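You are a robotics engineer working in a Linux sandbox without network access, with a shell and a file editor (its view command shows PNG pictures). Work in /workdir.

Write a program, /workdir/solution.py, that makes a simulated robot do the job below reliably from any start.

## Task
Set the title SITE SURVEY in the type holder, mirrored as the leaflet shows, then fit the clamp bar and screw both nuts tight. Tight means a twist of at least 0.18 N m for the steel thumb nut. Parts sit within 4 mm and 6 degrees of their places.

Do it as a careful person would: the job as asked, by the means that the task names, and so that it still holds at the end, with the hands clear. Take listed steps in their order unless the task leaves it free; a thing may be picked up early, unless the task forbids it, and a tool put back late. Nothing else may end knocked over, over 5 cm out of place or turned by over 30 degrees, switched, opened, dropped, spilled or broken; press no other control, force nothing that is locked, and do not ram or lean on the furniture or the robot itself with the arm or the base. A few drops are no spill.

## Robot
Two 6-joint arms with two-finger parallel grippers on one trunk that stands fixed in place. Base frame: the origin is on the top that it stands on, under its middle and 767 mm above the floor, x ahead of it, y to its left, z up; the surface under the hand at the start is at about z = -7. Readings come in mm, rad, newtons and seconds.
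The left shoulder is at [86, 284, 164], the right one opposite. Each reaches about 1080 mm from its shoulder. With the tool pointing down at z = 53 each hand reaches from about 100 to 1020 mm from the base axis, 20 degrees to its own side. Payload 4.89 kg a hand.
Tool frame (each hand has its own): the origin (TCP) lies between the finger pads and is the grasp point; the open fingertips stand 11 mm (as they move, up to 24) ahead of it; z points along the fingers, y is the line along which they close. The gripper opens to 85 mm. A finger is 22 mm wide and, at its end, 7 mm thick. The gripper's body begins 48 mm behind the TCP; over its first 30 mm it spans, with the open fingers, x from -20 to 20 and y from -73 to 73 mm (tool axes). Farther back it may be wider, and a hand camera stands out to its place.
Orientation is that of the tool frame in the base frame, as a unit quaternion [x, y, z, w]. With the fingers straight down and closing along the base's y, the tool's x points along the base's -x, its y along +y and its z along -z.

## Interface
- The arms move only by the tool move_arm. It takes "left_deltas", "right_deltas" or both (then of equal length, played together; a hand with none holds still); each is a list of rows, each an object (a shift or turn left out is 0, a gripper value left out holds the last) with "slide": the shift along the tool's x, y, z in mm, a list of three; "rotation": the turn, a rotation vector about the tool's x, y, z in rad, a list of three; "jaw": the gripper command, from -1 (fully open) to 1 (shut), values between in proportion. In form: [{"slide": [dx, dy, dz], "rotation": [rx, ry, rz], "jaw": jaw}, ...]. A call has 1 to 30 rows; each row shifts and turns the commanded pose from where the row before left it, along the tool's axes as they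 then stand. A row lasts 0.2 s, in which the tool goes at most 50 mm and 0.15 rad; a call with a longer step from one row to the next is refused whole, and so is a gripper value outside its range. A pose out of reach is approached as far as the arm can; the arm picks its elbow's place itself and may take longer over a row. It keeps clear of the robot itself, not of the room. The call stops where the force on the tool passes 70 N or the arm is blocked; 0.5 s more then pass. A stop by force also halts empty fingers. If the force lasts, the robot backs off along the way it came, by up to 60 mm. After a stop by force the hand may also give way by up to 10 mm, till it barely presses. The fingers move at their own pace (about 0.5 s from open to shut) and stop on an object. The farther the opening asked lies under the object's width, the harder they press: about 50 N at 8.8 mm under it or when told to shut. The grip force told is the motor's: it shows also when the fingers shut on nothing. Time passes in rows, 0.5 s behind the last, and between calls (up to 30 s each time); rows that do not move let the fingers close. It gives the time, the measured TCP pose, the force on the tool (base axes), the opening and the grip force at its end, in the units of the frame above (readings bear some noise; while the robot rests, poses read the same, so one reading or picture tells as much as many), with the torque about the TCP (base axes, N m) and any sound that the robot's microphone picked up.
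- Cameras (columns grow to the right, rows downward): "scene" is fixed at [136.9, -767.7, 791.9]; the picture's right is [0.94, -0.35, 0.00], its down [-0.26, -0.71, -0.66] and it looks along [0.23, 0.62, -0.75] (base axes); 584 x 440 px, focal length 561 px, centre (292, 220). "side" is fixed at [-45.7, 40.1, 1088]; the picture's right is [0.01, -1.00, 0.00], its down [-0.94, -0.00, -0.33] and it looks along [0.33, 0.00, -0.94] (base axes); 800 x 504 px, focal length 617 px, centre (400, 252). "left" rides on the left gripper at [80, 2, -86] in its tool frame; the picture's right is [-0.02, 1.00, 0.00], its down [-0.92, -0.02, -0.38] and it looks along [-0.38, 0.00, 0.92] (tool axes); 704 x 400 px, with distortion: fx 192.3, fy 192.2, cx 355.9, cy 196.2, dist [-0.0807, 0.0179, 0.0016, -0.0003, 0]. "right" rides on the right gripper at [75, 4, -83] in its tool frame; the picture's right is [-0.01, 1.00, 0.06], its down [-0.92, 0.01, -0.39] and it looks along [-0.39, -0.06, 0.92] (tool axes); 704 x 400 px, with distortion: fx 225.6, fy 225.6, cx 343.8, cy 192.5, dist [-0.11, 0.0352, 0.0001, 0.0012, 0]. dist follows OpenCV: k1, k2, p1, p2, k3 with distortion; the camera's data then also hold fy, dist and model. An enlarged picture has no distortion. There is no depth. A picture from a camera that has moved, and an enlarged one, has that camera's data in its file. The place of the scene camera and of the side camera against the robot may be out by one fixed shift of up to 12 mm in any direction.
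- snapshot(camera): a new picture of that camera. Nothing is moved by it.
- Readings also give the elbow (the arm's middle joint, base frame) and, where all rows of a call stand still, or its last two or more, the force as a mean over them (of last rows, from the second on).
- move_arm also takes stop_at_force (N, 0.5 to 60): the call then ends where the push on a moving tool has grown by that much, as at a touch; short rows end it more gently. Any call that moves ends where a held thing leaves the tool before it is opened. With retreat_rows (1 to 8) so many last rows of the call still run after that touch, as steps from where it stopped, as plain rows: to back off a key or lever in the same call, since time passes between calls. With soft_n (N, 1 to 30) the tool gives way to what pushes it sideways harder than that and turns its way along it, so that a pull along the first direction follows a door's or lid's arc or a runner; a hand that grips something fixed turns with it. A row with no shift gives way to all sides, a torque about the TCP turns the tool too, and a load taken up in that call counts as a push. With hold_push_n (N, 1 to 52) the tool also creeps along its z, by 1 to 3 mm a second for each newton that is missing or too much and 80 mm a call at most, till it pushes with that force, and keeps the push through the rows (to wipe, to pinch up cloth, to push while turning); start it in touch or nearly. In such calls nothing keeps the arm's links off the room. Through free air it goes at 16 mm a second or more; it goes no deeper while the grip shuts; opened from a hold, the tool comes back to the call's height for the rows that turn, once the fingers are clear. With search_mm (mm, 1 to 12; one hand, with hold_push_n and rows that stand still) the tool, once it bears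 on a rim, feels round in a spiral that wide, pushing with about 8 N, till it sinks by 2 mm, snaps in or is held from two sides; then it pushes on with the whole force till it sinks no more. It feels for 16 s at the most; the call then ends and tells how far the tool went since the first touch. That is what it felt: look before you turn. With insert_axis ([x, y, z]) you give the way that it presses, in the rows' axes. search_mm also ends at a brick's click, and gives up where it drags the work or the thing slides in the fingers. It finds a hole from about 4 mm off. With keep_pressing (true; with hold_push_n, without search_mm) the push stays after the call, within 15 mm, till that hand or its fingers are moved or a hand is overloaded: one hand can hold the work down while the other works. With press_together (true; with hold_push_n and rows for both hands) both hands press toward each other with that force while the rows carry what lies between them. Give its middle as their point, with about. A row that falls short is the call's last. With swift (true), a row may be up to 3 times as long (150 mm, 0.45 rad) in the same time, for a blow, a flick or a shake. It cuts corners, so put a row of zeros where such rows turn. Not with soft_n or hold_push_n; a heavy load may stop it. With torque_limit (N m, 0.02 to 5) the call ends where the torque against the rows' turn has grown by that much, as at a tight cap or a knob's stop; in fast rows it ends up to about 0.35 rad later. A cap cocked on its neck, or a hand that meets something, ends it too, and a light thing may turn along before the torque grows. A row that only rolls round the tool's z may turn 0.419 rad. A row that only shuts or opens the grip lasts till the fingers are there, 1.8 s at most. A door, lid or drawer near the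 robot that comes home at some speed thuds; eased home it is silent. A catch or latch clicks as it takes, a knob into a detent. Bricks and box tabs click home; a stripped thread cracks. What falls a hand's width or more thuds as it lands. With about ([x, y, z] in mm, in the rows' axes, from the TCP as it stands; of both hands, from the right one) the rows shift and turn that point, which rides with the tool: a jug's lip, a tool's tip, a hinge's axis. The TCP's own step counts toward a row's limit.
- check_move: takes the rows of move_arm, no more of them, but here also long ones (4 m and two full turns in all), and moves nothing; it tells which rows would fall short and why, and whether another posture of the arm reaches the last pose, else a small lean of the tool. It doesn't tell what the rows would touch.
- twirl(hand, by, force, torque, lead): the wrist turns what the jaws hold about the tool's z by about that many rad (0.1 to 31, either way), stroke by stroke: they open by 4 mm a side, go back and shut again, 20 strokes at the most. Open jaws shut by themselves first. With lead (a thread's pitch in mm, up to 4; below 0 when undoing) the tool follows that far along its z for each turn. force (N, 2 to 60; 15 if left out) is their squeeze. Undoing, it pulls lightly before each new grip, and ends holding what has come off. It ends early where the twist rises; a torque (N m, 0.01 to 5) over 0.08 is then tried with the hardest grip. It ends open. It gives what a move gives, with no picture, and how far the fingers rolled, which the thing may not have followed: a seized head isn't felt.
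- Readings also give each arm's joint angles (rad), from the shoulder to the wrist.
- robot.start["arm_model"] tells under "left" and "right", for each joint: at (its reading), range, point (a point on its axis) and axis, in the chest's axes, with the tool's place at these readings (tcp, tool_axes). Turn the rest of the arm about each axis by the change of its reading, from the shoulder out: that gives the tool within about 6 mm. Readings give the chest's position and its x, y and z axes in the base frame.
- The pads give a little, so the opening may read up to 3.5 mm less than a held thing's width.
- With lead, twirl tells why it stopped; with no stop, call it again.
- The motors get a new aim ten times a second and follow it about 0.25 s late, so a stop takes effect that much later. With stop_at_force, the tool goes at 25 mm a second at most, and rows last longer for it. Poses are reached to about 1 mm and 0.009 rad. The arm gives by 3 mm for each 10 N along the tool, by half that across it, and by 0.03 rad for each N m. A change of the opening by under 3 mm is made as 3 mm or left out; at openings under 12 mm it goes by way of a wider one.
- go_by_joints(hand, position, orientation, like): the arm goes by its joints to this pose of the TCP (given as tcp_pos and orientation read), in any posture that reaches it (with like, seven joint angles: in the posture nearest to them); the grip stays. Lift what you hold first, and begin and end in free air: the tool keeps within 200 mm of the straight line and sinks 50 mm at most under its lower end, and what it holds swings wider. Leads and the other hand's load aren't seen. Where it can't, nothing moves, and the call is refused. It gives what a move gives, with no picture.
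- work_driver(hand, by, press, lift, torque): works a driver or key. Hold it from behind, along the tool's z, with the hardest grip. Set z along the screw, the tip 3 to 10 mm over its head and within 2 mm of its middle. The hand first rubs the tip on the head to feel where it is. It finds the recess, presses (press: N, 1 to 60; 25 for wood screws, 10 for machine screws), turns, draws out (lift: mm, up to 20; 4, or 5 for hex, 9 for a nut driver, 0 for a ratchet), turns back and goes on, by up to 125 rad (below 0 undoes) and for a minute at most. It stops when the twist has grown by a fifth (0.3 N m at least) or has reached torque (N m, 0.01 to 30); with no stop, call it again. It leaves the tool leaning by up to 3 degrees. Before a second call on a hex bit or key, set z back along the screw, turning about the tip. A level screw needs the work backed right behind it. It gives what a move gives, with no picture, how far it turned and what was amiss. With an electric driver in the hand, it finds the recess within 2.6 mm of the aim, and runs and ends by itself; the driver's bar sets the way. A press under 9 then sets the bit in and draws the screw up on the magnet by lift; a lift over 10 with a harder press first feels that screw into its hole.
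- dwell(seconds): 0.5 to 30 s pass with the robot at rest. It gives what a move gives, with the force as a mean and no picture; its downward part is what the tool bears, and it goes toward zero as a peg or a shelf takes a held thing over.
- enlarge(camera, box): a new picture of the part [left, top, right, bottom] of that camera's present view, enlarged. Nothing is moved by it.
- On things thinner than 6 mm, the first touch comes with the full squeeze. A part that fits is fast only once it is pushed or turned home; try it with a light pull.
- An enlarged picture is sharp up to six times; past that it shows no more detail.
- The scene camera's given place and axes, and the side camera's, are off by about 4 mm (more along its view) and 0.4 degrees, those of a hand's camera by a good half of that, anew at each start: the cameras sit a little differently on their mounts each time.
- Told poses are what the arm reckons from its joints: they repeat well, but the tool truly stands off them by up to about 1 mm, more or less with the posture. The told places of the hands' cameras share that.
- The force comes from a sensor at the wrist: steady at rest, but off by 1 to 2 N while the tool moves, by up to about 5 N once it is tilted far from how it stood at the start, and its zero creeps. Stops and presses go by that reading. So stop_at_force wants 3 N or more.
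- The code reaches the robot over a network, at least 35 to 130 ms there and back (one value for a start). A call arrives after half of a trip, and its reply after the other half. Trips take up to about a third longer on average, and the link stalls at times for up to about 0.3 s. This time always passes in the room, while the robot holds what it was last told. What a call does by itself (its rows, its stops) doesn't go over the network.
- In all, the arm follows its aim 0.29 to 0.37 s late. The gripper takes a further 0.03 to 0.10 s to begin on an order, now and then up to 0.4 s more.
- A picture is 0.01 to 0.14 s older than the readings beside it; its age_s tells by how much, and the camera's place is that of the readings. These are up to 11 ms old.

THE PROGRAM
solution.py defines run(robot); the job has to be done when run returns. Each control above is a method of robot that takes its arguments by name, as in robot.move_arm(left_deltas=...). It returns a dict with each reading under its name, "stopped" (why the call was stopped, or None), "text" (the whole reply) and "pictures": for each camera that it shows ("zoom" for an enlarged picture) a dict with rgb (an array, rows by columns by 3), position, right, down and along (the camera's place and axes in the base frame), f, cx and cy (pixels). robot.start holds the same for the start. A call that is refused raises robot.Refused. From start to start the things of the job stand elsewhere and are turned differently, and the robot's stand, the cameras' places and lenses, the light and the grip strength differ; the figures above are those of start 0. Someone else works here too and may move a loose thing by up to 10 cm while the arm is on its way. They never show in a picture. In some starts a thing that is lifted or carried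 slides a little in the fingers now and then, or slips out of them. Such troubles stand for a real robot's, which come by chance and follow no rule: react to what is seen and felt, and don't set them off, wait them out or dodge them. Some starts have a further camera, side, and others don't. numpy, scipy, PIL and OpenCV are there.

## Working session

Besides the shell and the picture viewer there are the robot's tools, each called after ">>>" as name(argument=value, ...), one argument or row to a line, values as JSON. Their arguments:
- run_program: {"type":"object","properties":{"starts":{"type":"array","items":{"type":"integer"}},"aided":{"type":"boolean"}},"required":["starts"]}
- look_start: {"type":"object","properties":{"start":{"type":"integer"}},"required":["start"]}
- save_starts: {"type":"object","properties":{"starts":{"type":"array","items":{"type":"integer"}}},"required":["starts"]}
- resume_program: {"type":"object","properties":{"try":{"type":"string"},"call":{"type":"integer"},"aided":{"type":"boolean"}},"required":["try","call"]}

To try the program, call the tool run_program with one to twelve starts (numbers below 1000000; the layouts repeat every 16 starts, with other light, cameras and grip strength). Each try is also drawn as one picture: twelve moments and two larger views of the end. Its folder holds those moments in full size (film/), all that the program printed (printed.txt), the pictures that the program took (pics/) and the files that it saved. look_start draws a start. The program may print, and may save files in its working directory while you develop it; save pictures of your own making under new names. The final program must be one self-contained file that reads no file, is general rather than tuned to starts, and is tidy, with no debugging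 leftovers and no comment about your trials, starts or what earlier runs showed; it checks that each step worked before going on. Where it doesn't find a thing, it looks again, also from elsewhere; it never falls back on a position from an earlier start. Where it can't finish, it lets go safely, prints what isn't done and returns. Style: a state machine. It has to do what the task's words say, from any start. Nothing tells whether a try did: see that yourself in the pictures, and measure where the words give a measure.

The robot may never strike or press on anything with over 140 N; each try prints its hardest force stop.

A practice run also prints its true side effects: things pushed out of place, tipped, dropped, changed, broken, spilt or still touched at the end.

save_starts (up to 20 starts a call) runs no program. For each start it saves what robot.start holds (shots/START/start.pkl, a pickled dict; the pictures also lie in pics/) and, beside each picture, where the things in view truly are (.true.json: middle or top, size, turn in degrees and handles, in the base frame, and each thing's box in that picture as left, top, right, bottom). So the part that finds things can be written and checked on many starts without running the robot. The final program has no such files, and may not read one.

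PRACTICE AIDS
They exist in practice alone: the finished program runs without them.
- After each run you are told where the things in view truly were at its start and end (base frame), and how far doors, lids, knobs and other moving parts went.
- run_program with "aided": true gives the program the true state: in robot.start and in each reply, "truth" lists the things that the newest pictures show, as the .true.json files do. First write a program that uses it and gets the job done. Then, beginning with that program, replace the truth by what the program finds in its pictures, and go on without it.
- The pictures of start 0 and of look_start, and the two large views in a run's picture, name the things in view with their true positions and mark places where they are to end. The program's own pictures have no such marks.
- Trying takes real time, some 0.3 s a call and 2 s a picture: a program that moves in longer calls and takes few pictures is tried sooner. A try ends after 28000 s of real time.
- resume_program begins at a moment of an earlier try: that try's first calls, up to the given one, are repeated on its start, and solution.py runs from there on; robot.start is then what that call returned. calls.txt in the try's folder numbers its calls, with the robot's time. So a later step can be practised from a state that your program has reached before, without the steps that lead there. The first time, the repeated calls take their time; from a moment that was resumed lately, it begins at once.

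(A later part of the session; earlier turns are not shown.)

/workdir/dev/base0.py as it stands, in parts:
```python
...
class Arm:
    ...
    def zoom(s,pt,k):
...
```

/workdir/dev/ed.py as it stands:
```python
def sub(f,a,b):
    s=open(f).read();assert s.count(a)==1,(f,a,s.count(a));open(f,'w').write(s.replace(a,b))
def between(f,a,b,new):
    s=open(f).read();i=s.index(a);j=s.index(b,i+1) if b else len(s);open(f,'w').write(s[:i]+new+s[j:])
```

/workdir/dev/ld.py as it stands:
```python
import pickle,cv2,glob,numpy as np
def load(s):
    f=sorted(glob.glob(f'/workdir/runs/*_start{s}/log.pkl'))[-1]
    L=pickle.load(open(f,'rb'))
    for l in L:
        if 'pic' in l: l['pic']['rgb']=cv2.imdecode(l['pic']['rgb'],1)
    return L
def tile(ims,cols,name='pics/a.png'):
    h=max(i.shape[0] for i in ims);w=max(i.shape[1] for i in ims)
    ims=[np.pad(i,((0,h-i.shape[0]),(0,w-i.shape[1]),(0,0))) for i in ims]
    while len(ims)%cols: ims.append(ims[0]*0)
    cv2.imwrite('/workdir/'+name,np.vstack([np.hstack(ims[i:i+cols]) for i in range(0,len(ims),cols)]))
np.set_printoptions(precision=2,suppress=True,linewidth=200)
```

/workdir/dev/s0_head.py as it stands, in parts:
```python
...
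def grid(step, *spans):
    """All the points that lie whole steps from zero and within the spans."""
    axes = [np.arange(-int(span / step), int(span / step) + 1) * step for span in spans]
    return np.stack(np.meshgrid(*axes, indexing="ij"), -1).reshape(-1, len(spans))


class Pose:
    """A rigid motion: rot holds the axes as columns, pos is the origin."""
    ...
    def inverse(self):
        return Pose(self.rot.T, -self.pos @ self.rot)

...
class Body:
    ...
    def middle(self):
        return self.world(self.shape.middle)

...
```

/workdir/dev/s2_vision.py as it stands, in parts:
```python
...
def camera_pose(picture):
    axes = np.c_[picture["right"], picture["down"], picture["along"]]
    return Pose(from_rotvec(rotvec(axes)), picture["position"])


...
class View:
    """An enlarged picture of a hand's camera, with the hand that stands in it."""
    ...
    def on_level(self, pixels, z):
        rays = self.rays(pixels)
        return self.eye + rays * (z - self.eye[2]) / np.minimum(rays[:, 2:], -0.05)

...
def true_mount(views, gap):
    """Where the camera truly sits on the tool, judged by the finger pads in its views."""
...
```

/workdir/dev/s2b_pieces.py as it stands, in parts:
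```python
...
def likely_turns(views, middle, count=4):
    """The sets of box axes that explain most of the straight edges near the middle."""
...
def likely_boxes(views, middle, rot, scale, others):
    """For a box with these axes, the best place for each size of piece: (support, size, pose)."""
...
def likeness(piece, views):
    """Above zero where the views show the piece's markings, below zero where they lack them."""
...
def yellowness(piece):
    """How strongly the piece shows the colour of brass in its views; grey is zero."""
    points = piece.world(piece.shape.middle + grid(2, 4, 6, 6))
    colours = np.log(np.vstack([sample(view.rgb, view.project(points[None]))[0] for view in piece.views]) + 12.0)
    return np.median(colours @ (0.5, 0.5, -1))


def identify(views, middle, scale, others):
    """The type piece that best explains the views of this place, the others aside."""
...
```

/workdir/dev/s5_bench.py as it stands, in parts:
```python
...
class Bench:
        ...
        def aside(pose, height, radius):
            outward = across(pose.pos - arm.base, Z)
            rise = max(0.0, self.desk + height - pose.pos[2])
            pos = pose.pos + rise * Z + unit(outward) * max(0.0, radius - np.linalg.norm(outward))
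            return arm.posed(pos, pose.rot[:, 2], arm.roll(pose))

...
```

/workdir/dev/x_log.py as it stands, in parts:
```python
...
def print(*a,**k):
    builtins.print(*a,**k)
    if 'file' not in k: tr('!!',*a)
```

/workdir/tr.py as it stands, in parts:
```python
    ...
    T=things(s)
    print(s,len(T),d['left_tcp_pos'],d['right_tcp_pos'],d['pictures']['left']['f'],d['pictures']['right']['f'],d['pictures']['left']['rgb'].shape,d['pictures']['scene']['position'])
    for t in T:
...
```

View /workdir/pics/a.png

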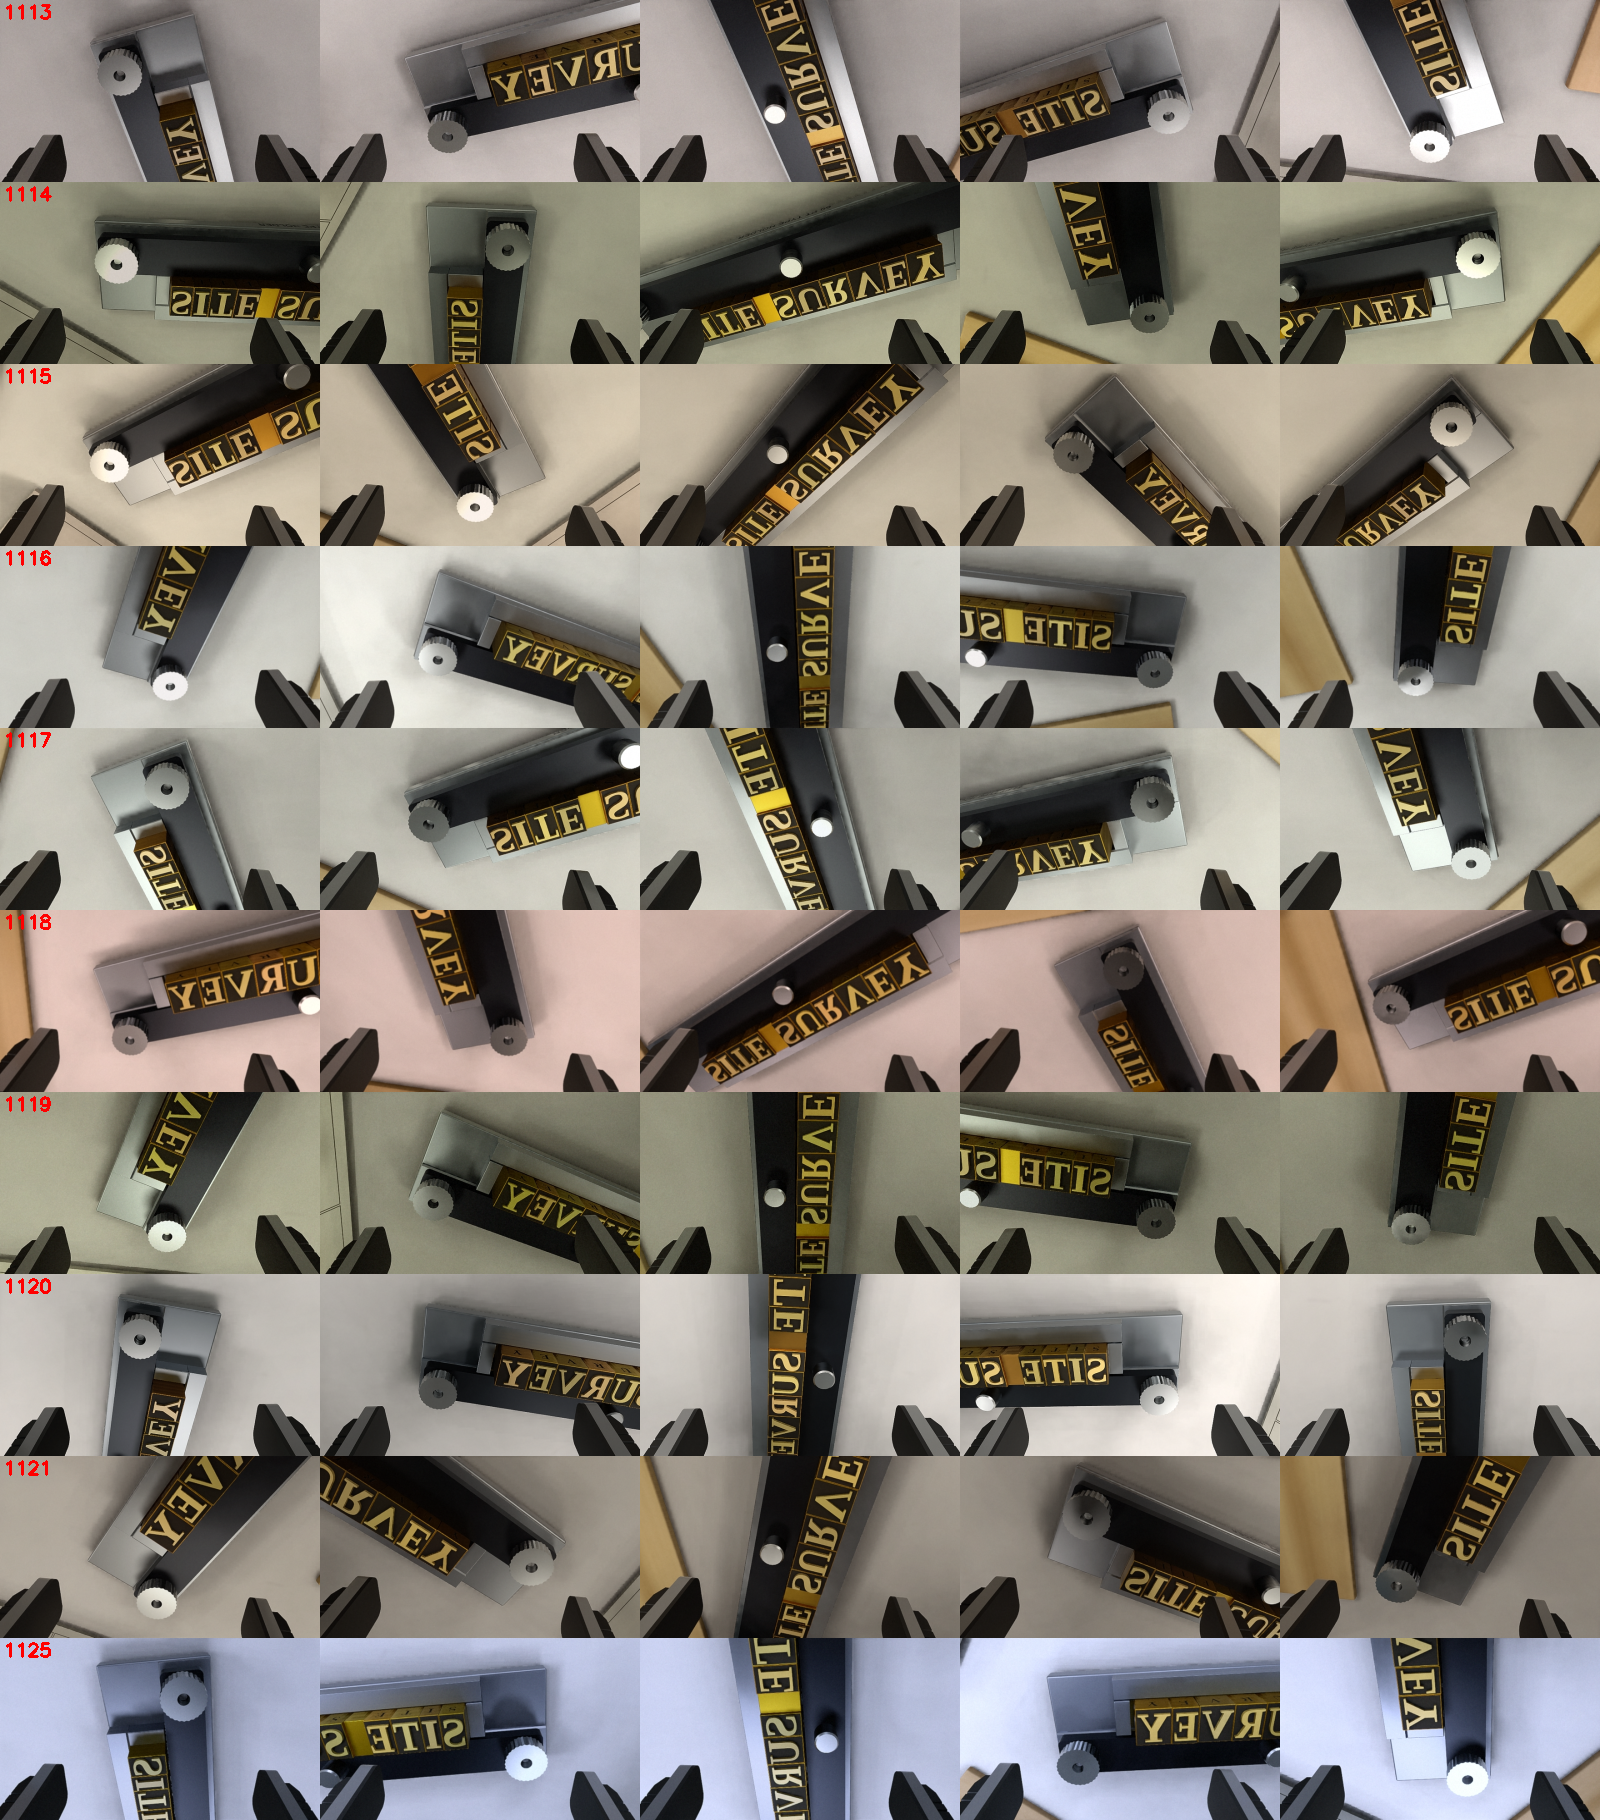

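```bash
cd /workdir; python3 - <<'E'
import glob,json,numpy as np
d='runs/053_start1116/pics/'
fs=sorted(glob.glob(d+'*zoom.json'),key=lambda f:int(f.split('/')[-1].split('_')[0]))
out=[];last=None
for f in fs:
    j=json.load(open(f));p=np.array(j['position']);a=np.array(j['along']);n=int(f.split('/')[-1].split('_')[0])
    r,dn=np.array(j['right']),np.array(j['down'])
    import cv2
    h,w=cv2.imread(f[:-4]+'png').shape[:2]
    ray=a+r*(w/2-j['cx'])/j['f']+dn*(h/2-j['cy'])/j['f']
    q=p+ray*(12-p[2])/ray[2]
    tag='S' if p[2]>300 else '%d:(%d,%d)'%(n,q[0],q[1])
    if tag=='S' and last=='S': continue
    last=tag;out.append('\nSURVEY' if tag=='S' else tag)
print(' '.join(out))
E
```

```text
SURVEY 76:(433,-33) 79:(439,-24) 83:(273,32) 88:(267,40) 94:(219,-390) 99:(226,-379) 103:(242,-299) 108:(241,-310) 112:(384,-294) 117:(386,-287) 120:(471,-168) 123:(460,-168) 126:(405,-432) 130:(414,-434) 135:(413,-443) 138:(320,-441) 141:(312,-438) 144:(358,-334) 148:(366,-338) 151:(452,-236) 154:(445,-231) 157:(238,-202) 161:(241,-193) 164:(458,116) 167:(453,108) 170:(195,115) 174:(202,110) 177:(427,136) 182:(421,144) 186:(434,145) 189:(434,138) 192:(388,139) 195:(386,146) 198:(352,156) 202:(344,154) 205:(449,199) 208:(455,203) 211:(261,274) 214:(253,272) 218:(236,285) 222:(235,277) 225:(432,289) 230:(434,296) 235:(301,-387) 238:(309,-388) 243:(306,-376) 246:(309,-380) 251:(255,271) 255:(262,272) 260:(433,-370) 263:(441,-365) 267:(446,-375) 270:(439,-387) 273:(276,16) 279:(390,142) 287:(296,-107) 294:(325,-122) 299:(323,-115) 302:(318,-124) 310:(284,20) 312:(256,27) 321:(282,19) 322:(280,19) 325:(312,-435) 333:(299,12) 335:(318,8) 341:(290,16) 342:(291,16) 
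SURVEY 405:(451,146) 408:(446,146) 411:(439,139) 414:(424,139) 418:(428,140) 421:(432,146) 425:(433,148) 430:(303,-382) 433:(306,-380) 437:(306,-386) 440:(298,-390) 444:(416,-33) 447:(415,-28) 450:(434,-377) 453:(438,-375) 456:(442,-374) 
SURVEY 518:(450,146) 521:(449,141) 526:(440,144) 529:(438,151) 534:(141,-405) 538:(148,-410) 543:(261,270) 547:(258,267) 550:(413,138) 553:(414,142) 556:(427,143) 559:(431,140) 562:(451,100) 566:(447,102) 571:(303,-380) 575:(307,-379) 579:(304,-384) 582:(419,-32) 585:(415,-31) 588:(433,-378) 591:(433,-373) 594:(445,-374) 
SURVEY 658:(230,-306) 662:(237,-311) 665:(219,-391) 669:(227,-379) 672:(386,-286) 677:(384,-294) 680:(467,-180) 683:(458,-175) 686:(406,-438) 689:(409,-435) 692:(414,-438) 695:(366,-330) 699:(364,-335) 702:(450,-232) 705:(447,-230) 708:(244,-201) 711:(246,-197) 715:(457,113) 719:(461,110) 722:(207,116) 725:(202,113) 728:(424,138) 733:(425,145) 736:(350,156) 739:(346,153) 742:(448,197) 745:(451,201) 748:(258,273) 751:(262,271) 755:(238,283) 759:(235,278) 762:(429,291) 766:(433,294) 769:(276,273) 776:(302,16) 778:(331,6) 784:(305,15) 785:(304,15) 789:(203,120) 796:(315,3) 798:(288,15) 806:(311,4) 807:(311,5) 812:(414,-438) 822:(328,3) 824:(302,11) 831:(326,3) 832:(325,3) 835:(464,108) 843:(347,-118) 850:(363,-145) 853:(356,-142) 856:(356,-143) 866:(336,0) 868:(312,7) 876:(336,0) 877:(334,0) 880:(362,-332) 887:(348,-3) 889:(324,4) 896:(348,-4) 897:(346,-5) 902:(461,203) 910:(361,-14) 912:(335,-2) 919:(359,-12) 920:(360,-12) 924:(229,277) 931:(356,443) 938:(357,397) 941:(364,397) 945:(357,402) 952:(378,-19) 954:(350,-8) 960:(374,-18) 961:(374,-18) 966:(243,-203) 974:(393,-21) 976:(367,-11) 984:(391,-20) 985:(391,-20) 989:(350,156) 998:(406,-24) 1000:(383,-17) 1008:(407,-25) 1009:(406,-25) 1013:(211,-435) 1014:(245,-325) 1021:(318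,-179) 1022:(133,-172) 1029:(302,-113) 1034:(310,-119) 1037:(143,-120) 1041:(137,-113) 1044:(278,-128) 1045:(163,-127) 1052:(450,-20) 1053:(248,49) 1058:(411,-6) 1059:(294,35) 1060:(410,-5) 1061:(294,36) 1064:(467,-182) 1072:(235,65) 1140:(254,53) 1141:(253,52) 1145:(379,-294) 1153:(453,2) 1219:(451,-17) 1220:(452,-17) 1223:(419,-25) 1226:(424,-28) 1229:(267,26) 1232:(271,29) 1235:(350,1)
```

```bash
cd /workdir; python3 - <<'E'
import cv2,numpy as np
d='runs/053_start1116/pics/'
ims=[]
for n in (211,214,218,251,255,222,543,547,769,748,751,755):
    i=cv2.resize(cv2.imread(d+f'{n}_zoom.png'),(440,250));cv2.putText(i,str(n),(3,18),0,.6,(0,0,255),2);ims.append(i)
cv2.imwrite('pics/a.png',np.vstack([np.hstack(ims[i:i+3]) for i in range(0,len(ims),3)]))
E
cat dev/s2c_survey.py dev/s2b_pieces.py; cat dev/t51.py
```

```text
# ---------------------------------------------------------------- the survey from above

SHEET_WIDTH = 400
CELL = 2.0
CELLS = np.dstack(np.meshgrid(np.arange(0, 800, CELL), np.arange(-720, 720, CELL), indexing="ij"))


def cell_of(points):
    """The column and row of the maps at which the points lie."""
    return ((points[..., :2] - CELLS[0, 0]) / CELL)[..., ::-1]


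def off_middle(point):
    """How far the point lies outside the middle of the desk, where the work is laid out."""
    return max(0.0, point[0] - 575, abs(point[1]) - 495)


def blur(image, mm):
    return cv2.GaussianBlur(image, (0, 0), mm / CELL)


def small_blobs(image):
    """By how much each pixel stands out in a patch that is short in every direction."""
    ground = np.full_like(image, -np.inf)
    for end in np.round(circle(0, 0, 17, 16)[:8]).astype(int):
        line = cv2.line(np.zeros((35, 35), np.uint8), (17 - end).tolist(), (17 + end).tolist(), 1)
        ground = np.maximum(ground, cv2.morphologyEx(image, cv2.MORPH_OPEN, line | line[::-1, ::-1]))
    return image - ground


def peaks(image, count, apart):
    """The cells with the highest values, so many mm apart."""
    image, found = image.copy(), []
    for _ in range(count):
        found.append(np.unravel_index(image.argmax(), image.shape))
        cv2.circle(image, [int(i) for i in found[-1][::-1]], int(apart / CELL), -1e9, -1)
    return found


class Survey:
    """Maps of the desk, made from views from high above it.

    brass tells where a small thing is yellower and darker than its surroundings; edges holds
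    their strength and twice their heading as a complex number.
    """

    def __init__(self, views, level):
        self.views, self.level = views, level
        self.weight, self.brass, self.clutter = np.zeros((3, *CELLS.shape[:2]))
        self.edges = np.zeros(CELLS.shape[:2], complex)
        self.open = np.uint8((CELLS[..., 0] < 660) & (np.abs(CELLS[..., 1]) < 600))
        for view in views:
            self.add(view)
        for layer in (self.brass, self.clutter, self.edges):
            layer /= self.weight + 0.05

    def add(self, view):
        rows, columns = view.rgb.shape[:2]
        corners = view.on_level([(0, 0), (columns, 0), (0, rows), (columns, rows)], self.level)
        corners = np.maximum((corners[:, :2] - CELLS[0, 0]) / CELL, 0).astype(int)
        window = tuple(map(slice, corners.min(0), corners.max(0)))
        shape = CELLS[window].shape[:2]
        points = at_height(CELLS[window].reshape(-1, 2), self.level)
        shown = view.shows(points).reshape(shape)
        points = points.reshape(*shape, 3)
        view = view.reduced(points.mean((0, 1)), 1.5 / CELL)
        colour = np.log(sample(view.rgb, view.project(points)).astype(np.float32) + 12)
        inside = cv2.distanceTransform(np.pad(shown, 1).astype(np.uint8), cv2.DIST_L2, 3)[1:-1, 1:-1]
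        weight = np.clip((inside - 2) / 8, 0, 1) * np.exp(-((points[..., 1] - view.eye[1]) / 110) ** 2)

        yellow = small_blobs(colour[..., :2].mean(2) - colour[..., 2])
        dark = small_blobs(-colour[..., 2])
        slope = cv2.Sobel(colour, -1, 0, 1, scale=0.25) + 1j * cv2.Sobel(colour, -1, 1, 0, scale=0.25)
        energy = (np.abs(slope) ** 2).sum(2)
        self.weight[window] += weight
        self.brass[window] += weight * np.clip(1.5 * (yellow + dark) - 0.5, 0, 1)
        self.clutter[window] += weight * energy / (energy + 0.1)
        self.edges[window] -= weight * (slope ** 2).sum(2) / (energy + 0.03)

    def rule_out(self, points, radius):
        """Takes the desk within the radius of the points out of all further searches."""
        for cell in np.unique(np.round(cell_of(points)).astype(int), axis=0):
            cv2.circle(self.open, cell.tolist(), int(radius / CELL), 0, -1)

    def views_of(self, points):
        """The views that look down on the points most steeply."""
        views = [view for view in self.views if view.shows(points).mean() > 0.25]
        return sorted(views, key=lambda view: abs(view.eye[1] - points[:, 1].mean()))[:4]

    def brass_spots(self, least):
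        """Stand-ins for type pieces at their likely places, the likeliest first."""
        strength, shape = blur(self.brass * self.open, 6), piece_shape(" ")
        return [Body("unknown", shape, Pose(pos=np.r_[CELLS[cell], self.level] - shape.middle), score=strength[cell])
                for cell in peaks(strength, 24, 22) if strength[cell] > least]

    def has_brass(self, spot):
        """Whether the spot is still worth a look."""
        return sample(blur(self.brass * self.open, 6), cell_of(spot[None, None]))[0, 0] > 0.11

    def matches(self, body, yaws, count):
        """The body at the level poses where its outline from above matches the edges best."""
        shape, seen = body.shape, body.shape.seen_from(np.array([1.0, 1.0, 1e4]))
        spectrum = np.fft.fft2(blur(self.edges.real, 1.5) + 1j * blur(self.edges.imag, 1.5))
        best, best_yaw = np.zeros((2, *spectrum.shape))
        for yaw in yaws:
            points, tangents = (v[seen] @ turn(Z, yaw).T[:, :2] for v in (shape.points, shape.tangents))
            pattern = np.zeros_like(spectrum)
            pattern[tuple(np.round(points * body.scale / CELL).astype(int).T)] = (tangents @ (1, 1j)) ** 2
            score = np.fft.ifft2(spectrum * np.fft.fft2(pattern).conj()).real / np.abs(pattern).sum()
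            best_yaw[score > best], best = yaw, np.maximum(best, score)
        return [body.at(Pose(turn(Z, best_yaw[cell]), np.r_[CELLS[cell], body.pose.pos[2]]))
                for cell in peaks(best * self.open, count, 18)]

    def standing_behind(self):
        """Spots on the things whose picture stretches to the back of the desk, as that of a tall thing does."""
        labels = cv2.connectedComponents(np.uint8(blur(self.clutter, 16) > 0.25))[1][::6, ::6]
        spots = CELLS[::6, ::6]
        stretched = (labels > 0) & np.isin(labels, labels[spots[..., 0] > 700])
        return spots[stretched & (np.abs(spots[..., 0] - 635) < 85)]

    @cached_property
    def clutter_near(self):
        unseen = np.float32(self.weight < 0.2)
        return cv2.dilate(blur(np.float32(self.clutter), 3) + unseen, np.ones((21, 21)))

    def untidiness(self, points):
        """From 0 to 1, how much there is on the desk around each of a two-dimensional array of points."""
        return sample(self.clutter_near, cell_of(points))


def stereo_points(first, second, level):
    """The corners in the first view, placed in space by finding them again in the second."""
    grey, other = (view.smooth.sum(2) for view in (first, second))
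    corners = cv2.goodFeaturesToTrack(grey, 400, 0.003, 5)
    if corners is None:
        return np.zeros((0, 3))
    depths = (first.eye[2] - level + 25) / np.linspace(1, 2.4, 220)
    rays = first.rays(corners[:, 0])
    points = first.eye - (rays / rays[:, 2:])[:, None] * depths[:, None]
    pixels = second.project(points).astype(np.float32)
    patches = [np.array([sample(image, at + offset) for offset in np.float32(grid(1.5, 4.5, 4.5))])
               for image, at in ((grey, corners), (other, pixels))]
    a, b = (patch - patch.mean(0) for patch in patches)
    likeness = (a * b).mean(0) / np.sqrt((a.var(0) + 0.1) * (b.var(0) + 0.1))
    best = likeness.argmax(1)
    rival = np.where(np.abs(np.arange(len(depths)) - best[:, None]) > 6, likeness, 0).max(1)
    lowest_shown = second.shows(points[:, 0])
    sure = lowest_shown & (likeness.max(1) > np.maximum(0.8, rival + 0.08))
    return points[sure, best[sure]]


def dense(points, radius, count):
    """The points that have so many others near them."""
    return points[cKDTree(points).query_ball_point(points, radius, return_length=True) > count]


def upright_sheet(points, level):
    """A grid of points over a standing sheet, if many of the points lie on one."""
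    best = np.zeros(len(points), bool)
    for a, b, c in np.random.default_rng(0).choice(points, (300, 3)) if len(points) else ():
        normal = unit(np.cross(b - a, c - a))
        on_it = np.abs((points - a) @ normal) < 4
        if 0.1 < abs(normal[2]) < 0.75 and on_it.sum() > best.sum():
            best = on_it
    if best.sum() < 30:
        return points[:0]
    middle = points[best].mean(0)
    normal = np.linalg.svd(points[best] - middle, full_matrices=False)[2][2]
    along = unit(np.cross(normal, Z))
    along *= np.sign(along[0])
    up = np.cross(along, normal)
    spread = (points[best] - middle) @ along
    far_end = max(spread.max(), spread.min() + SHEET_WIDTH)
    return np.array([middle + along * a + up * (z - middle[2]) / up[2]
                     for a in np.arange(spread.min() - 18, far_end + 24, 12)
                     for z in np.arange(level - 15, level + 300, 12)])


def tall_things(survey):
    """Points on whatever stands higher than the parts, or may do so, and under them down to the desk."""
    views, level = survey.views, survey.level
    points = np.vstack([stereo_points(a, b, level) for a, b in zip(views, views[2:])
                        if np.linalg.norm(a.eye - b.eye) < 120])
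    points = dense(points[points[:, 2] > level + 38], 30, 5)
    sheet = upright_sheet(points, level)
    points = dense(points[cKDTree(sheet).query(points)[0] > 12], 30, 20)
    tops = np.vstack([points, at_height(survey.standing_behind(), level + 130)])
    columns = [(x, y, z) for x, y, top in tops for z in np.arange(level, top + 30, 12)]
    return np.vstack([sheet, np.unique(np.round(np.reshape(columns, (-1, 3)) / 12), axis=0) * 12])

# ---------------------------------------------------------------- telling the type pieces


@lru_cache(None)
def box_turns():
    """A grid of all the ways that a box can stand, the level ones first."""
    leans = grid(4.0, 44, 44)
    leans = leans[np.argsort(np.linalg.norm(leans, axis=1))][:400]
    leans = from_rotvec(np.radians(at_height(leans, 0)))
    return (leans[:, None] @ np.array([turn(Z, yaw) for yaw in range(0, 90, 2)])).reshape(-1, 3, 3)


def likely_turns(views, middle, count=4):
    """The sets of box axes that explain most of the straight edges near the middle."""
    turns, detector = box_turns(), cv2.createLineSegmentDetector()
    votes = np.zeros(len(turns))
    for view, channel in itertools.product(views, (0, 2)):
        lines = detector.detect(np.clip(view.smooth[..., channel] * 19 - 55, 0, 255).astype(np.uint8))[0]
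        if lines is None:
            continue
        a, b = lines[:, 0, :2], lines[:, 0, 2:]
        lengths = np.linalg.norm(b - a, axis=1) / view.pixels_per_mm(middle)
        away = np.linalg.norm((a + b) / 2 - view.project(middle), axis=1) / view.pixels_per_mm(middle)
        near = (lengths > 4) & (lengths < 30) & (away < 24)
        breadths = np.sqrt(1.001 - (unit(middle - view.eye) @ turns) ** 2)
        axes = np.ascontiguousarray((turns / breadths[:, None]).T)
        for normal, length in zip(unit(np.cross(view.rays(a), view.rays(b)))[near], lengths[near]):
            votes += length * np.exp(-(np.abs(normal @ axes).min(0) / 0.04) ** 2)
    votes[:45] *= 1.1
    chosen = []
    for _ in range(count):
        chosen.append(box_turns()[votes.argmax()])
        votes[np.abs(chosen[-1].T @ turns).max(2).min(1) > np.cos(np.radians(9))] = -1
    return chosen


def likely_boxes(views, middle, rot, scale, others):
    """For a box with these axes, the best place for each size of piece: (support, size, pose)."""
    half = 27
    side = 2 * half + 1
    frame = Pose(rot, middle)
    voxels = frame(grid(1.0, half, half, half) * scale)
    free = np.ones((side, side, side), np.float32)
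    for other, (layer, points) in itertools.product(others, zip(free, np.split(voxels, side))):
        layer.flat[other.distance(points) < 0.5] = 0
    sums, counts = {}, {}
    for view in views:
        pixels, eye = view.project(voxels.reshape(-1, side, 3)), frame.inverse()(view.eye)
        for axis in range(3):
            running = (view.edge_support(pixels, rot[:, axis]).reshape(free.shape) * free).cumsum(axis, np.float32)
            a, b = (axis + 1) % 3, (axis + 2) % 3
            for i, j in itertools.product((0, 1), repeat=2):
                if eye[a] * (2 * i - 1) > 12 or eye[b] * (2 * j - 1) > 12:
                    sums[axis, i, j] = sums.get((axis, i, j), 0) + running
                    counts[axis, i, j] = counts.get((axis, i, j), 0) + 1
    boxes = []
    for narrow, width in itertools.product(range(3), range(10, 22)):
        size = np.full(3, 21)
        size[narrow] = width
        total, length = 0, 0
        for (axis, i, j), running in sums.items():
            for end, sign in ((0, -1), (1, 1)):
                corner = np.roll([end, i, j], axis) * size
                total = total + sign * running[tuple(slice(c, c + side - s) for c, s in zip(corner, size))]
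            length += counts[axis, i, j] * size[axis]
        corner = np.array(np.unravel_index(total.argmax(), total.shape))
        boxes.append((total.max() / length, size, Pose(rot, frame((corner + size / 2 - half) * scale))))
    return boxes


QUARTER_TURNS = Rotation.create_group("O").as_matrix()


@lru_cache(None)
def markings(letter):
    """The bright letter on the face and the small dark ones on two sides.

    Each is given as an image, the points of a somewhat larger patch around it, and its normal.
    """
    if letter == " ":
        return []
    small = glyph(letter, 0.34 * (WIDTHS[letter] - 2.25), 5.3)
    places = [(face_glyph(letter), 0.3, 1, Pose(pos=FACE * Z))]
    places += [(small, 0.12, -1, Pose(turn(Z, yaw)) @ Pose(turn(X, 90), (0, -DEPTH / 2, 15.6))) for yaw in (0, 180)]
    result = []
    for rings, pitch, sign, pose in places:
        half = ((rings[0].max(0) + 0.9) / pitch).astype(int)
        image = np.zeros(2 * half[::-1] + 1, np.uint8)
        cv2.fillPoly(image, [np.int32((ring / pitch + half) * 16) for ring in rings], 255, cv2.LINE_AA, 4)
        x, y = np.meshgrid(*(np.arange(-n, n + 1) * pitch for n in half + int(1.5 / pitch)))
        patch = pose(np.dstack([x, y, 0 * x]))
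        result.append((sign * cv2.GaussianBlur(np.float32(image), (0, 0), 0.8), patch, pose.rot[:, 2]))
    return result


def likeness(piece, views):
    """Above zero where the views show the piece's markings, below zero where they lack them."""
    total = 0.0
    for (image, patch, normal), view in itertools.product(markings(piece.name), views):
        facing = unit(piece.local(view.eye) - patch[0, 0]) @ normal
        if facing > 0.2:
            seen = sample(view.smooth, view.project(piece.world(patch))).sum(2)
            _, match, _, (x, y) = cv2.minMaxLoc(cv2.matchTemplate(seen, image, cv2.TM_CCOEFF_NORMED))
            contrast = seen[y:y + image.shape[0], x:x + image.shape[1]].std()
            total += facing * (match * min(1.0, contrast) - 0.5)
    return total / len(views)


def yellowness(piece):
    """How strongly the piece shows the colour of brass in its views; grey is zero."""
    points = piece.world(piece.shape.middle + grid(2, 4, 6, 6))
    colours = np.log(np.vstack([sample(view.rgb, view.project(points[None]))[0] for view in piece.views]) + 12.0)
    return np.median(colours @ (0.5, 0.5, -1))


def identify(views, middle, scale, others):
    """The type piece that best explains the views of this place, the others aside."""
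    coarse = [view.reduced(middle, 3.5) for view in views]
    turns = likely_turns([view.reduced(middle, 6) for view in views], middle)
    _, size, box = max((found for rot in turns for found in likely_boxes(coarse, middle, rot, scale, others)),
                       key=lambda found: found[0])
    guesses = [Body(letter, piece_shape(letter), box @ Pose(rot, -scale * rot @ piece_shape(letter).middle), scale)
               for letter, rot in itertools.product(WIDTHS, QUARTER_TURNS)
               if np.abs(np.abs(rot) @ piece_size(letter) - size).max() < 2.5]
    letters = sorted((piece for piece in guesses if piece.name != " "), key=lambda piece: -likeness(piece, views))
    spaces = [piece for piece in guesses if piece.name == " " and piece.up[2] > -0.3]
    pieces = [fit(seek([piece], views, 0.6, (1.3, 1.3, 1.9), others), views, (1.0, 0.7, 0.5, 0.4),
                  (3, 3, 3, 4, 4, 4, 0 if piece.name in TITLE else 0.1), others) for piece in letters[:4] + spaces]
    return rated(levelled(max(pieces, key=lambda piece: piece.score + 2 * likeness(piece, views))), views, others)
from fv import *
import re
def surveys(run):
    n=len([f for f in glob.glob(f'/workdir/runs/{run}/v/*.pkl') if 'fit' not in f]);out=[];cur=[]
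    for i in range(n):
        l=pickle.load(open(f'/workdir/runs/{run}/v/{i}.pkl','rb'))
        if l['tool'][1][2]>190:
            v=view(run,i)
            if v.eye[2]>320 and abs(v.rays([np.array(v.rgb.shape[1::-1])/2])[0]@v.tool.rot[:,0])<0.45: cur.append(v)
        elif cur: out.append(cur);cur=[]
    return [o for o in out if len(o)>20]
def mosaic(V,level=0):
    img=np.zeros((*CELLS.shape[:2],3));W=np.zeros(CELLS.shape[:2])
    P=at_height(CELLS.reshape(-1,2),level)
    for v in V:
        sh=v.shows(P).reshape(W.shape);w=sh*np.exp(-((CELLS[...,1]-v.eye[1])/60)**2)
        c=sample(v.rgb,v.project(P.reshape(*W.shape,3)));m=w>W;img[m]=c[m];W[m]=w[m]
    return img.astype(np.uint8).copy()
if __name__=='__main__':
    SS=surveys(sys.argv[1]);print(len(SS));ims=[]
    for V in SS[:2]:
        S=Survey(V,8);img=mosaic(V);P=tall_things(S)
        S.rule_out(np.vstack([P]),12)
        for p in P[P[:,2]>40]: cv2.circle(img,np.round(cell_of(p)).astype(int).tolist(),1,(255,0,0),-1)
        b=np.uint8(np.clip(blur(S.brass,6)*400,0,255))
        ims.append(np.hstack([img[::-1,::-1],np.dstack([b]*3)[::-1,::-1]]))
    cv2.imwrite('/workdir/pics/a.png',np.vstack(ims)[...,::-1])
```

View /workdir/pics/a.png

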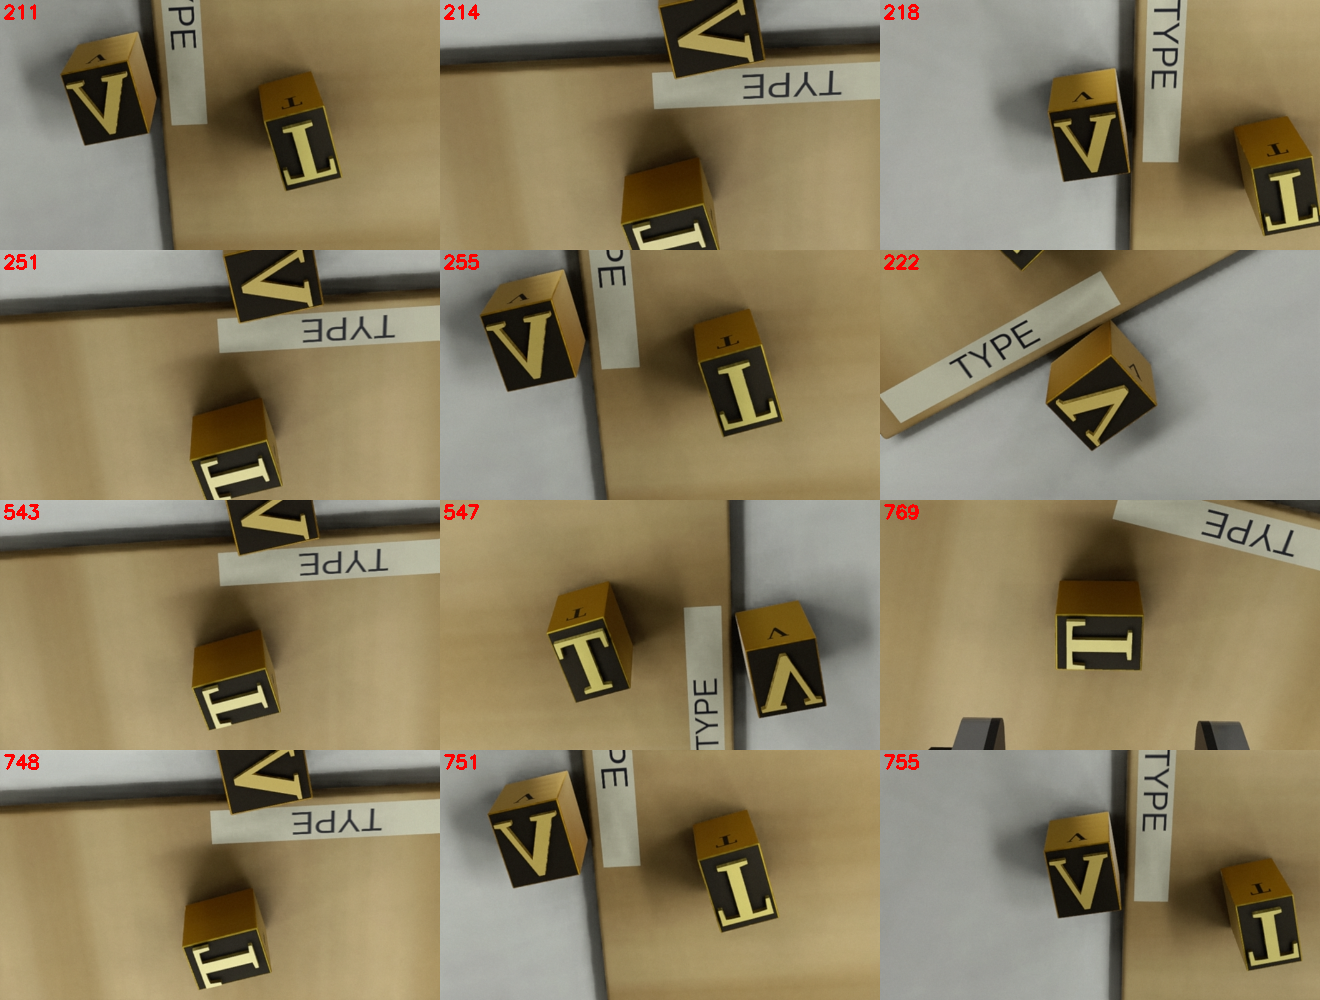

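>>> save_starts(
  starts=[1116],
)

```text
shots/1116: start.pkl, pics/000_scene.true.json, pics/000_right.true.json, pics/000_left.true.json, pics/000_side.true.json
```

```bash
cd /workdir; sed -n 1,60p dev/s2_vision.py; cat dev/fv.py | head -30; head -12 dev/lib.py; cat runs/053_start1116/pics/211_zoom.json; ls runs/053_start1116/pics | head -14; ls runs | grep -c .; ls -d runs/03[058]*/v | wc -l
```

```text
# ---------------------------------------------------------------- pictures and edge fitting


def camera_pose(picture):
    axes = np.c_[picture["right"], picture["down"], picture["along"]]
    return Pose(from_rotvec(rotvec(axes)), picture["position"])


def recent_property(method):
    """A property that is kept for the last few objects only, to spare memory."""
    return property(lru_cache(10)(method))


class View:
    """An enlarged picture of a hand's camera, with the hand that stands in it."""

    def __init__(self, picture, tool, mount, gap):
        self.rgb, self.f = picture["rgb"], picture["f"]
        self.centre = np.array([picture["cx"], picture["cy"]]) - 0.5
        self.tool, self.pose = tool, tool @ mount
        self.eye = self.pose.pos
        self.screens = [Body("hand", gripper_shape(round(gap) + 2 * (gap < 30)), tool)]

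    def reduced(self, point, pixels_per_mm):
        """The same view with no more than this resolution at the point."""
        factor = min(1.0, pixels_per_mm / self.pixels_per_mm(point))
        view = copy.copy(self)
        view.rgb = cv2.resize(self.rgb, None, fx=factor, fy=factor, interpolation=cv2.INTER_AREA)
        view.f, view.centre = self.f * factor, (self.centre + 0.5) * factor - 0.5
        return view

    @recent_property
    def smooth(self):
        return cv2.GaussianBlur(np.sqrt(self.rgb.astype(np.float32) + 10), (0, 0), 0.9)

    @recent_property
    def grain(self):
        """The step in colour that an edge has to exceed."""
        steps = np.linalg.norm(self.smooth[::3, 2:] - self.smooth[::3, :-2], axis=2)
        return max(0.12, 2.5 * float(np.median(steps)))

    @recent_property
    def structure(self):
        """The products xx, xy and yy of the colour gradient at each pixel."""
        dx, dy = (cv2.Sobel(self.smooth, cv2.CV_32F, *order, scale=0.25) for order in ((1, 0), (0, 1)))
        return cv2.GaussianBlur(np.dstack([(dx * dx).sum(2), (dx * dy).sum(2), (dy * dy).sum(2)]), (0, 0), 1)

    def project(self, points):
        local = (points - self.eye) @ self.pose.rot
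        return self.centre + self.f * local[..., :2] / np.maximum(local[..., 2:], 1)

    def rays(self, pixels):
        return unit(at_height((np.atleast_2d(pixels) - self.centre) / self.f, 1.0) @ self.pose.rot.T)

    def on_level(self, pixels, z):
        rays = self.rays(pixels)
        return self.eye + rays * (z - self.eye[2]) / np.minimum(rays[:, 2:], -0.05)

"""viewer: python3 fv.py run K [K..]  (fits)   or  vN (views)"""
from lib import *
import sys
def rundir(r): return sorted(glob.glob(f'/workdir/runs/{r}*'))[0] if '_' not in r else f'/workdir/runs/{r}'
def view(r,n):
    l=pickle.load(open(f'{rundir(r)}/v/{n}.pkl','rb'));l['pic']['rgb']=cv2.imdecode(l['pic']['rgb'],1);v=mk(l);v.n=n;return v
def unpack(p):
    if p is None: return None
    name,n,rot,pos,sc,score=p
    if name=='holder': sh=holder_with_row(n-len(HOLDER.prisms)) if n>len(HOLDER.prisms) else HOLDER
    elif name=='unknown': sh=piece_shape('E')
    else: sh=shape_of(name)
    return Body(name,sh,Pose(rot,pos),sc,score)
def getfit(r,K):
    kind,res,guess,ids,args,others=pickle.load(open(f'{rundir(r)}/v/fit{K}.pkl','rb'))
    return kind,unpack(res),unpack(guess),[view(r,i) for i in ids],args,[unpack(o) for o in others]
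def crop(v,bs,others,size=420,half=None,dots=True):
    b=bs[0];P=v.project(b.corners);c=np.clip((P.min(0)+P.max(0))/2,0,v.rgb.shape[1::-1]);h=np.ptp(P,axis=0).max()*.75
    if half: h=half*v.pixels_per_mm(b.middle)
    if h>v.rgb.shape[0]*.7:
        return draw(v,bs if dots else [],others,k=size/v.rgb.shape[0])
    k=size/2/h;im=draw(v,bs if dots else [],others,k=k)
    return cv2.getRectSubPix(im,(size,size),tuple(float(x) for x in (c+.5)*k-.5))
def pe(p): return np.r_[p.pos,np.degrees(rotvec(p.rot))].round(2)
if __name__=='__main__':
    r=sys.argv[1];ims=[];cols=3;size=420;raw=False
    for a in sys.argv[2:]:
        if a[0]=='c': cols=int(a[1:]);continue
        if a[0]=='s': size=int(a[1:]);continue
        if a=='raw': raw=True;continue
import glob
for _f in sorted(glob.glob('/workdir/dev/s[0-9]*_*.py')): exec(compile(open(_f).read(),_f,'exec'))
from ld import *
wrap=lambda d:(d+180)%360-180
def mk(l,fix=Pose()):
    if 'tool' in l: v=View(l['pic'],Pose(*l['tool']),Pose(*l['mount'])@fix,l['gap'])
    else:
        t=Pose(l['R'],l['p']);v=View(l['pic'],t,t.inverse()@camera_pose(l['pic'])@fix,l['gap'])
    v.l=l;return v
def draw(v,bs,others=(),k=1,crop=None,raw=False):
    im=cv2.resize(v.rgb[:,:,::-1].copy(),None,fx=k,fy=k,interpolation=cv2.INTER_CUBIC if k>=1 else cv2.INTER_AREA)
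    for b,col in zip(bs,[(0,255,0),(255,0,255),(255,255,0)]*9):
{"position": [264.7, 346.7, 152.7], "right": [0.9954, -0.0833, -0.0482], "down": [-0.058, -0.9193, 0.3891], "along": [-0.0767, -0.3845, -0.92], "f": 986.6, "cx": 293.1, "cy": 122.9, "age_s": 0.022}000_left.json
000_left.png
000_right.json
000_right.png
000_scene.json
000_scene.png
000_side.json
000_side.png
009_zoom.json
009_zoom.png
010_zoom.json
010_zoom.png
011_zoom.json
011_zoom.png
171
30
```

```bash
cd /workdir/dev; cat > e17.py <<'E'
from ed import sub
f='s2b_pieces.py'
sub(f,'''def likely_turns(views, middle, count=4):
    """The sets of box axes that explain most of the straight edges near the middle."""''','''def likely_turns(views, middle, reach, count=4):
    """The sets of box axes that explain most of the straight edges within reach of the middle."""''')
sub(f,'(away < 24)','(away < reach - 3)')
sub(f,'''def likely_boxes(views, middle, rot, scale, others):''','''def likely_boxes(views, middle, reach, rot, scale, others):''')
sub(f,'''    half = 27
    side = 2 * half + 1
''','''    side = 2 * reach + 1
''')
sub(f,'grid(1.0, half, half, half)','grid(1.0, reach, reach, reach)')
sub(f,'size / 2 - half)','size / 2 - reach)')
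sub(f,'''def identify(views, middle, scale, others):
    """The type piece that best explains the views of this place, the others aside."""''','''def identify(views, middle, reach, scale, others):
    """The type piece within reach of the middle that best explains the views, the others aside."""''')
sub(f,'for view in views], middle)','for view in views], middle, reach)')
sub(f,'likely_boxes(coarse, middle, rot,','likely_boxes(coarse, middle, reach, rot,')
E
python3 e17.py; cat > t53.py <<'E'
from fv import *
import json,time,resource
st=pickle.load(open('/workdir/shots/1116/start.pkl','rb'))
tool=Pose(Rotation.from_quat(st['left_orientation']).as_matrix(),st['left_tcp_pos'])
told=tool.inverse()@camera_pose(st['pictures']['left'])
def V(n,mount):
    f=f'/workdir/runs/053_start1116/pics/{n:03d}_zoom.';j=json.load(open(f+'json'));j['rgb']=cv2.imread(f+'png')[...,::-1].copy()
    return View(j,camera_pose(j)@told.inverse(),mount,85)
mount,sc=true_mount([V(9,told),V(10,told)],85);print(sc)
for a,b in ((211,214),(251,255),(543,547),(748,751)):
    vs=[V(a,mount),V(b,mount)]
    place=np.mean([v.on_level([np.array(v.rgb.shape[1::-1])/2],14)[0] for v in vs],0)
    for reach in (27,36,40):
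        t=time.process_time();p=identify(vs,place,reach,0.93,[])
        print(a,place.round(),reach,repr(p.name),p.middle.round(1),round(p.score,2),round(likeness(p,vs),2),round(yellowness(p),2),round(time.process_time()-t,1),resource.getrusage(0).ru_maxrss//1024)
E
OMP_NUM_THREADS=1 OPENBLAS_NUM_THREADS=1 python3 t53.py; nproc; free -m | head -2
```

```text
1.0
211 [257. 271.  14.] 27 'L' [276.7 270.9  15.7] 0.81 0.33 0.57 0.7 151
211 [257. 271.  14.] 36 'T' [278.1 271.2  15.7] 0.99 0.39 0.57 0.9 207
211 [257. 271.  14.] 40 'T' [278.1 271.2  15.7] 0.99 0.39 0.57 1.3 241
251 [259. 270.  14.] 27 'T' [278.2 271.1  15.6] 0.99 0.41 0.57 0.5 241
251 [259. 270.  14.] 36 'T' [278.2 271.1  15.6] 0.99 0.41 0.57 0.9 241
251 [259. 270.  14.] 40 'T' [278.2 271.1  15.6] 0.99 0.41 0.57 1.3 245
543 [262. 269.  14.] 27 'T' [278.  271.1  15.9] 0.98 0.4 0.56 0.5 245
543 [262. 269.  14.] 36 'T' [278.  271.1  15.9] 0.98 0.4 0.56 0.8 245
543 [262. 269.  14.] 40 'T' [278.  271.1  15.9] 0.98 0.4 0.56 1.1 249
748 [260. 270.  14.] 27 'T' [278.3 271.1  15.5] 0.99 0.42 0.53 0.5 249
748 [260. 270.  14.] 36 'T' [278.3 271.1  15.5] 0.98 0.42 0.53 0.9 249
748 [260. 270.  14.] 40 'T' [278.3 271.1  15.5] 0.98 0.42 0.53 1.2 249
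2
               total        used        free      shared  buff/cache   available
Mem:            3983         471        3325          13         482        3511
```

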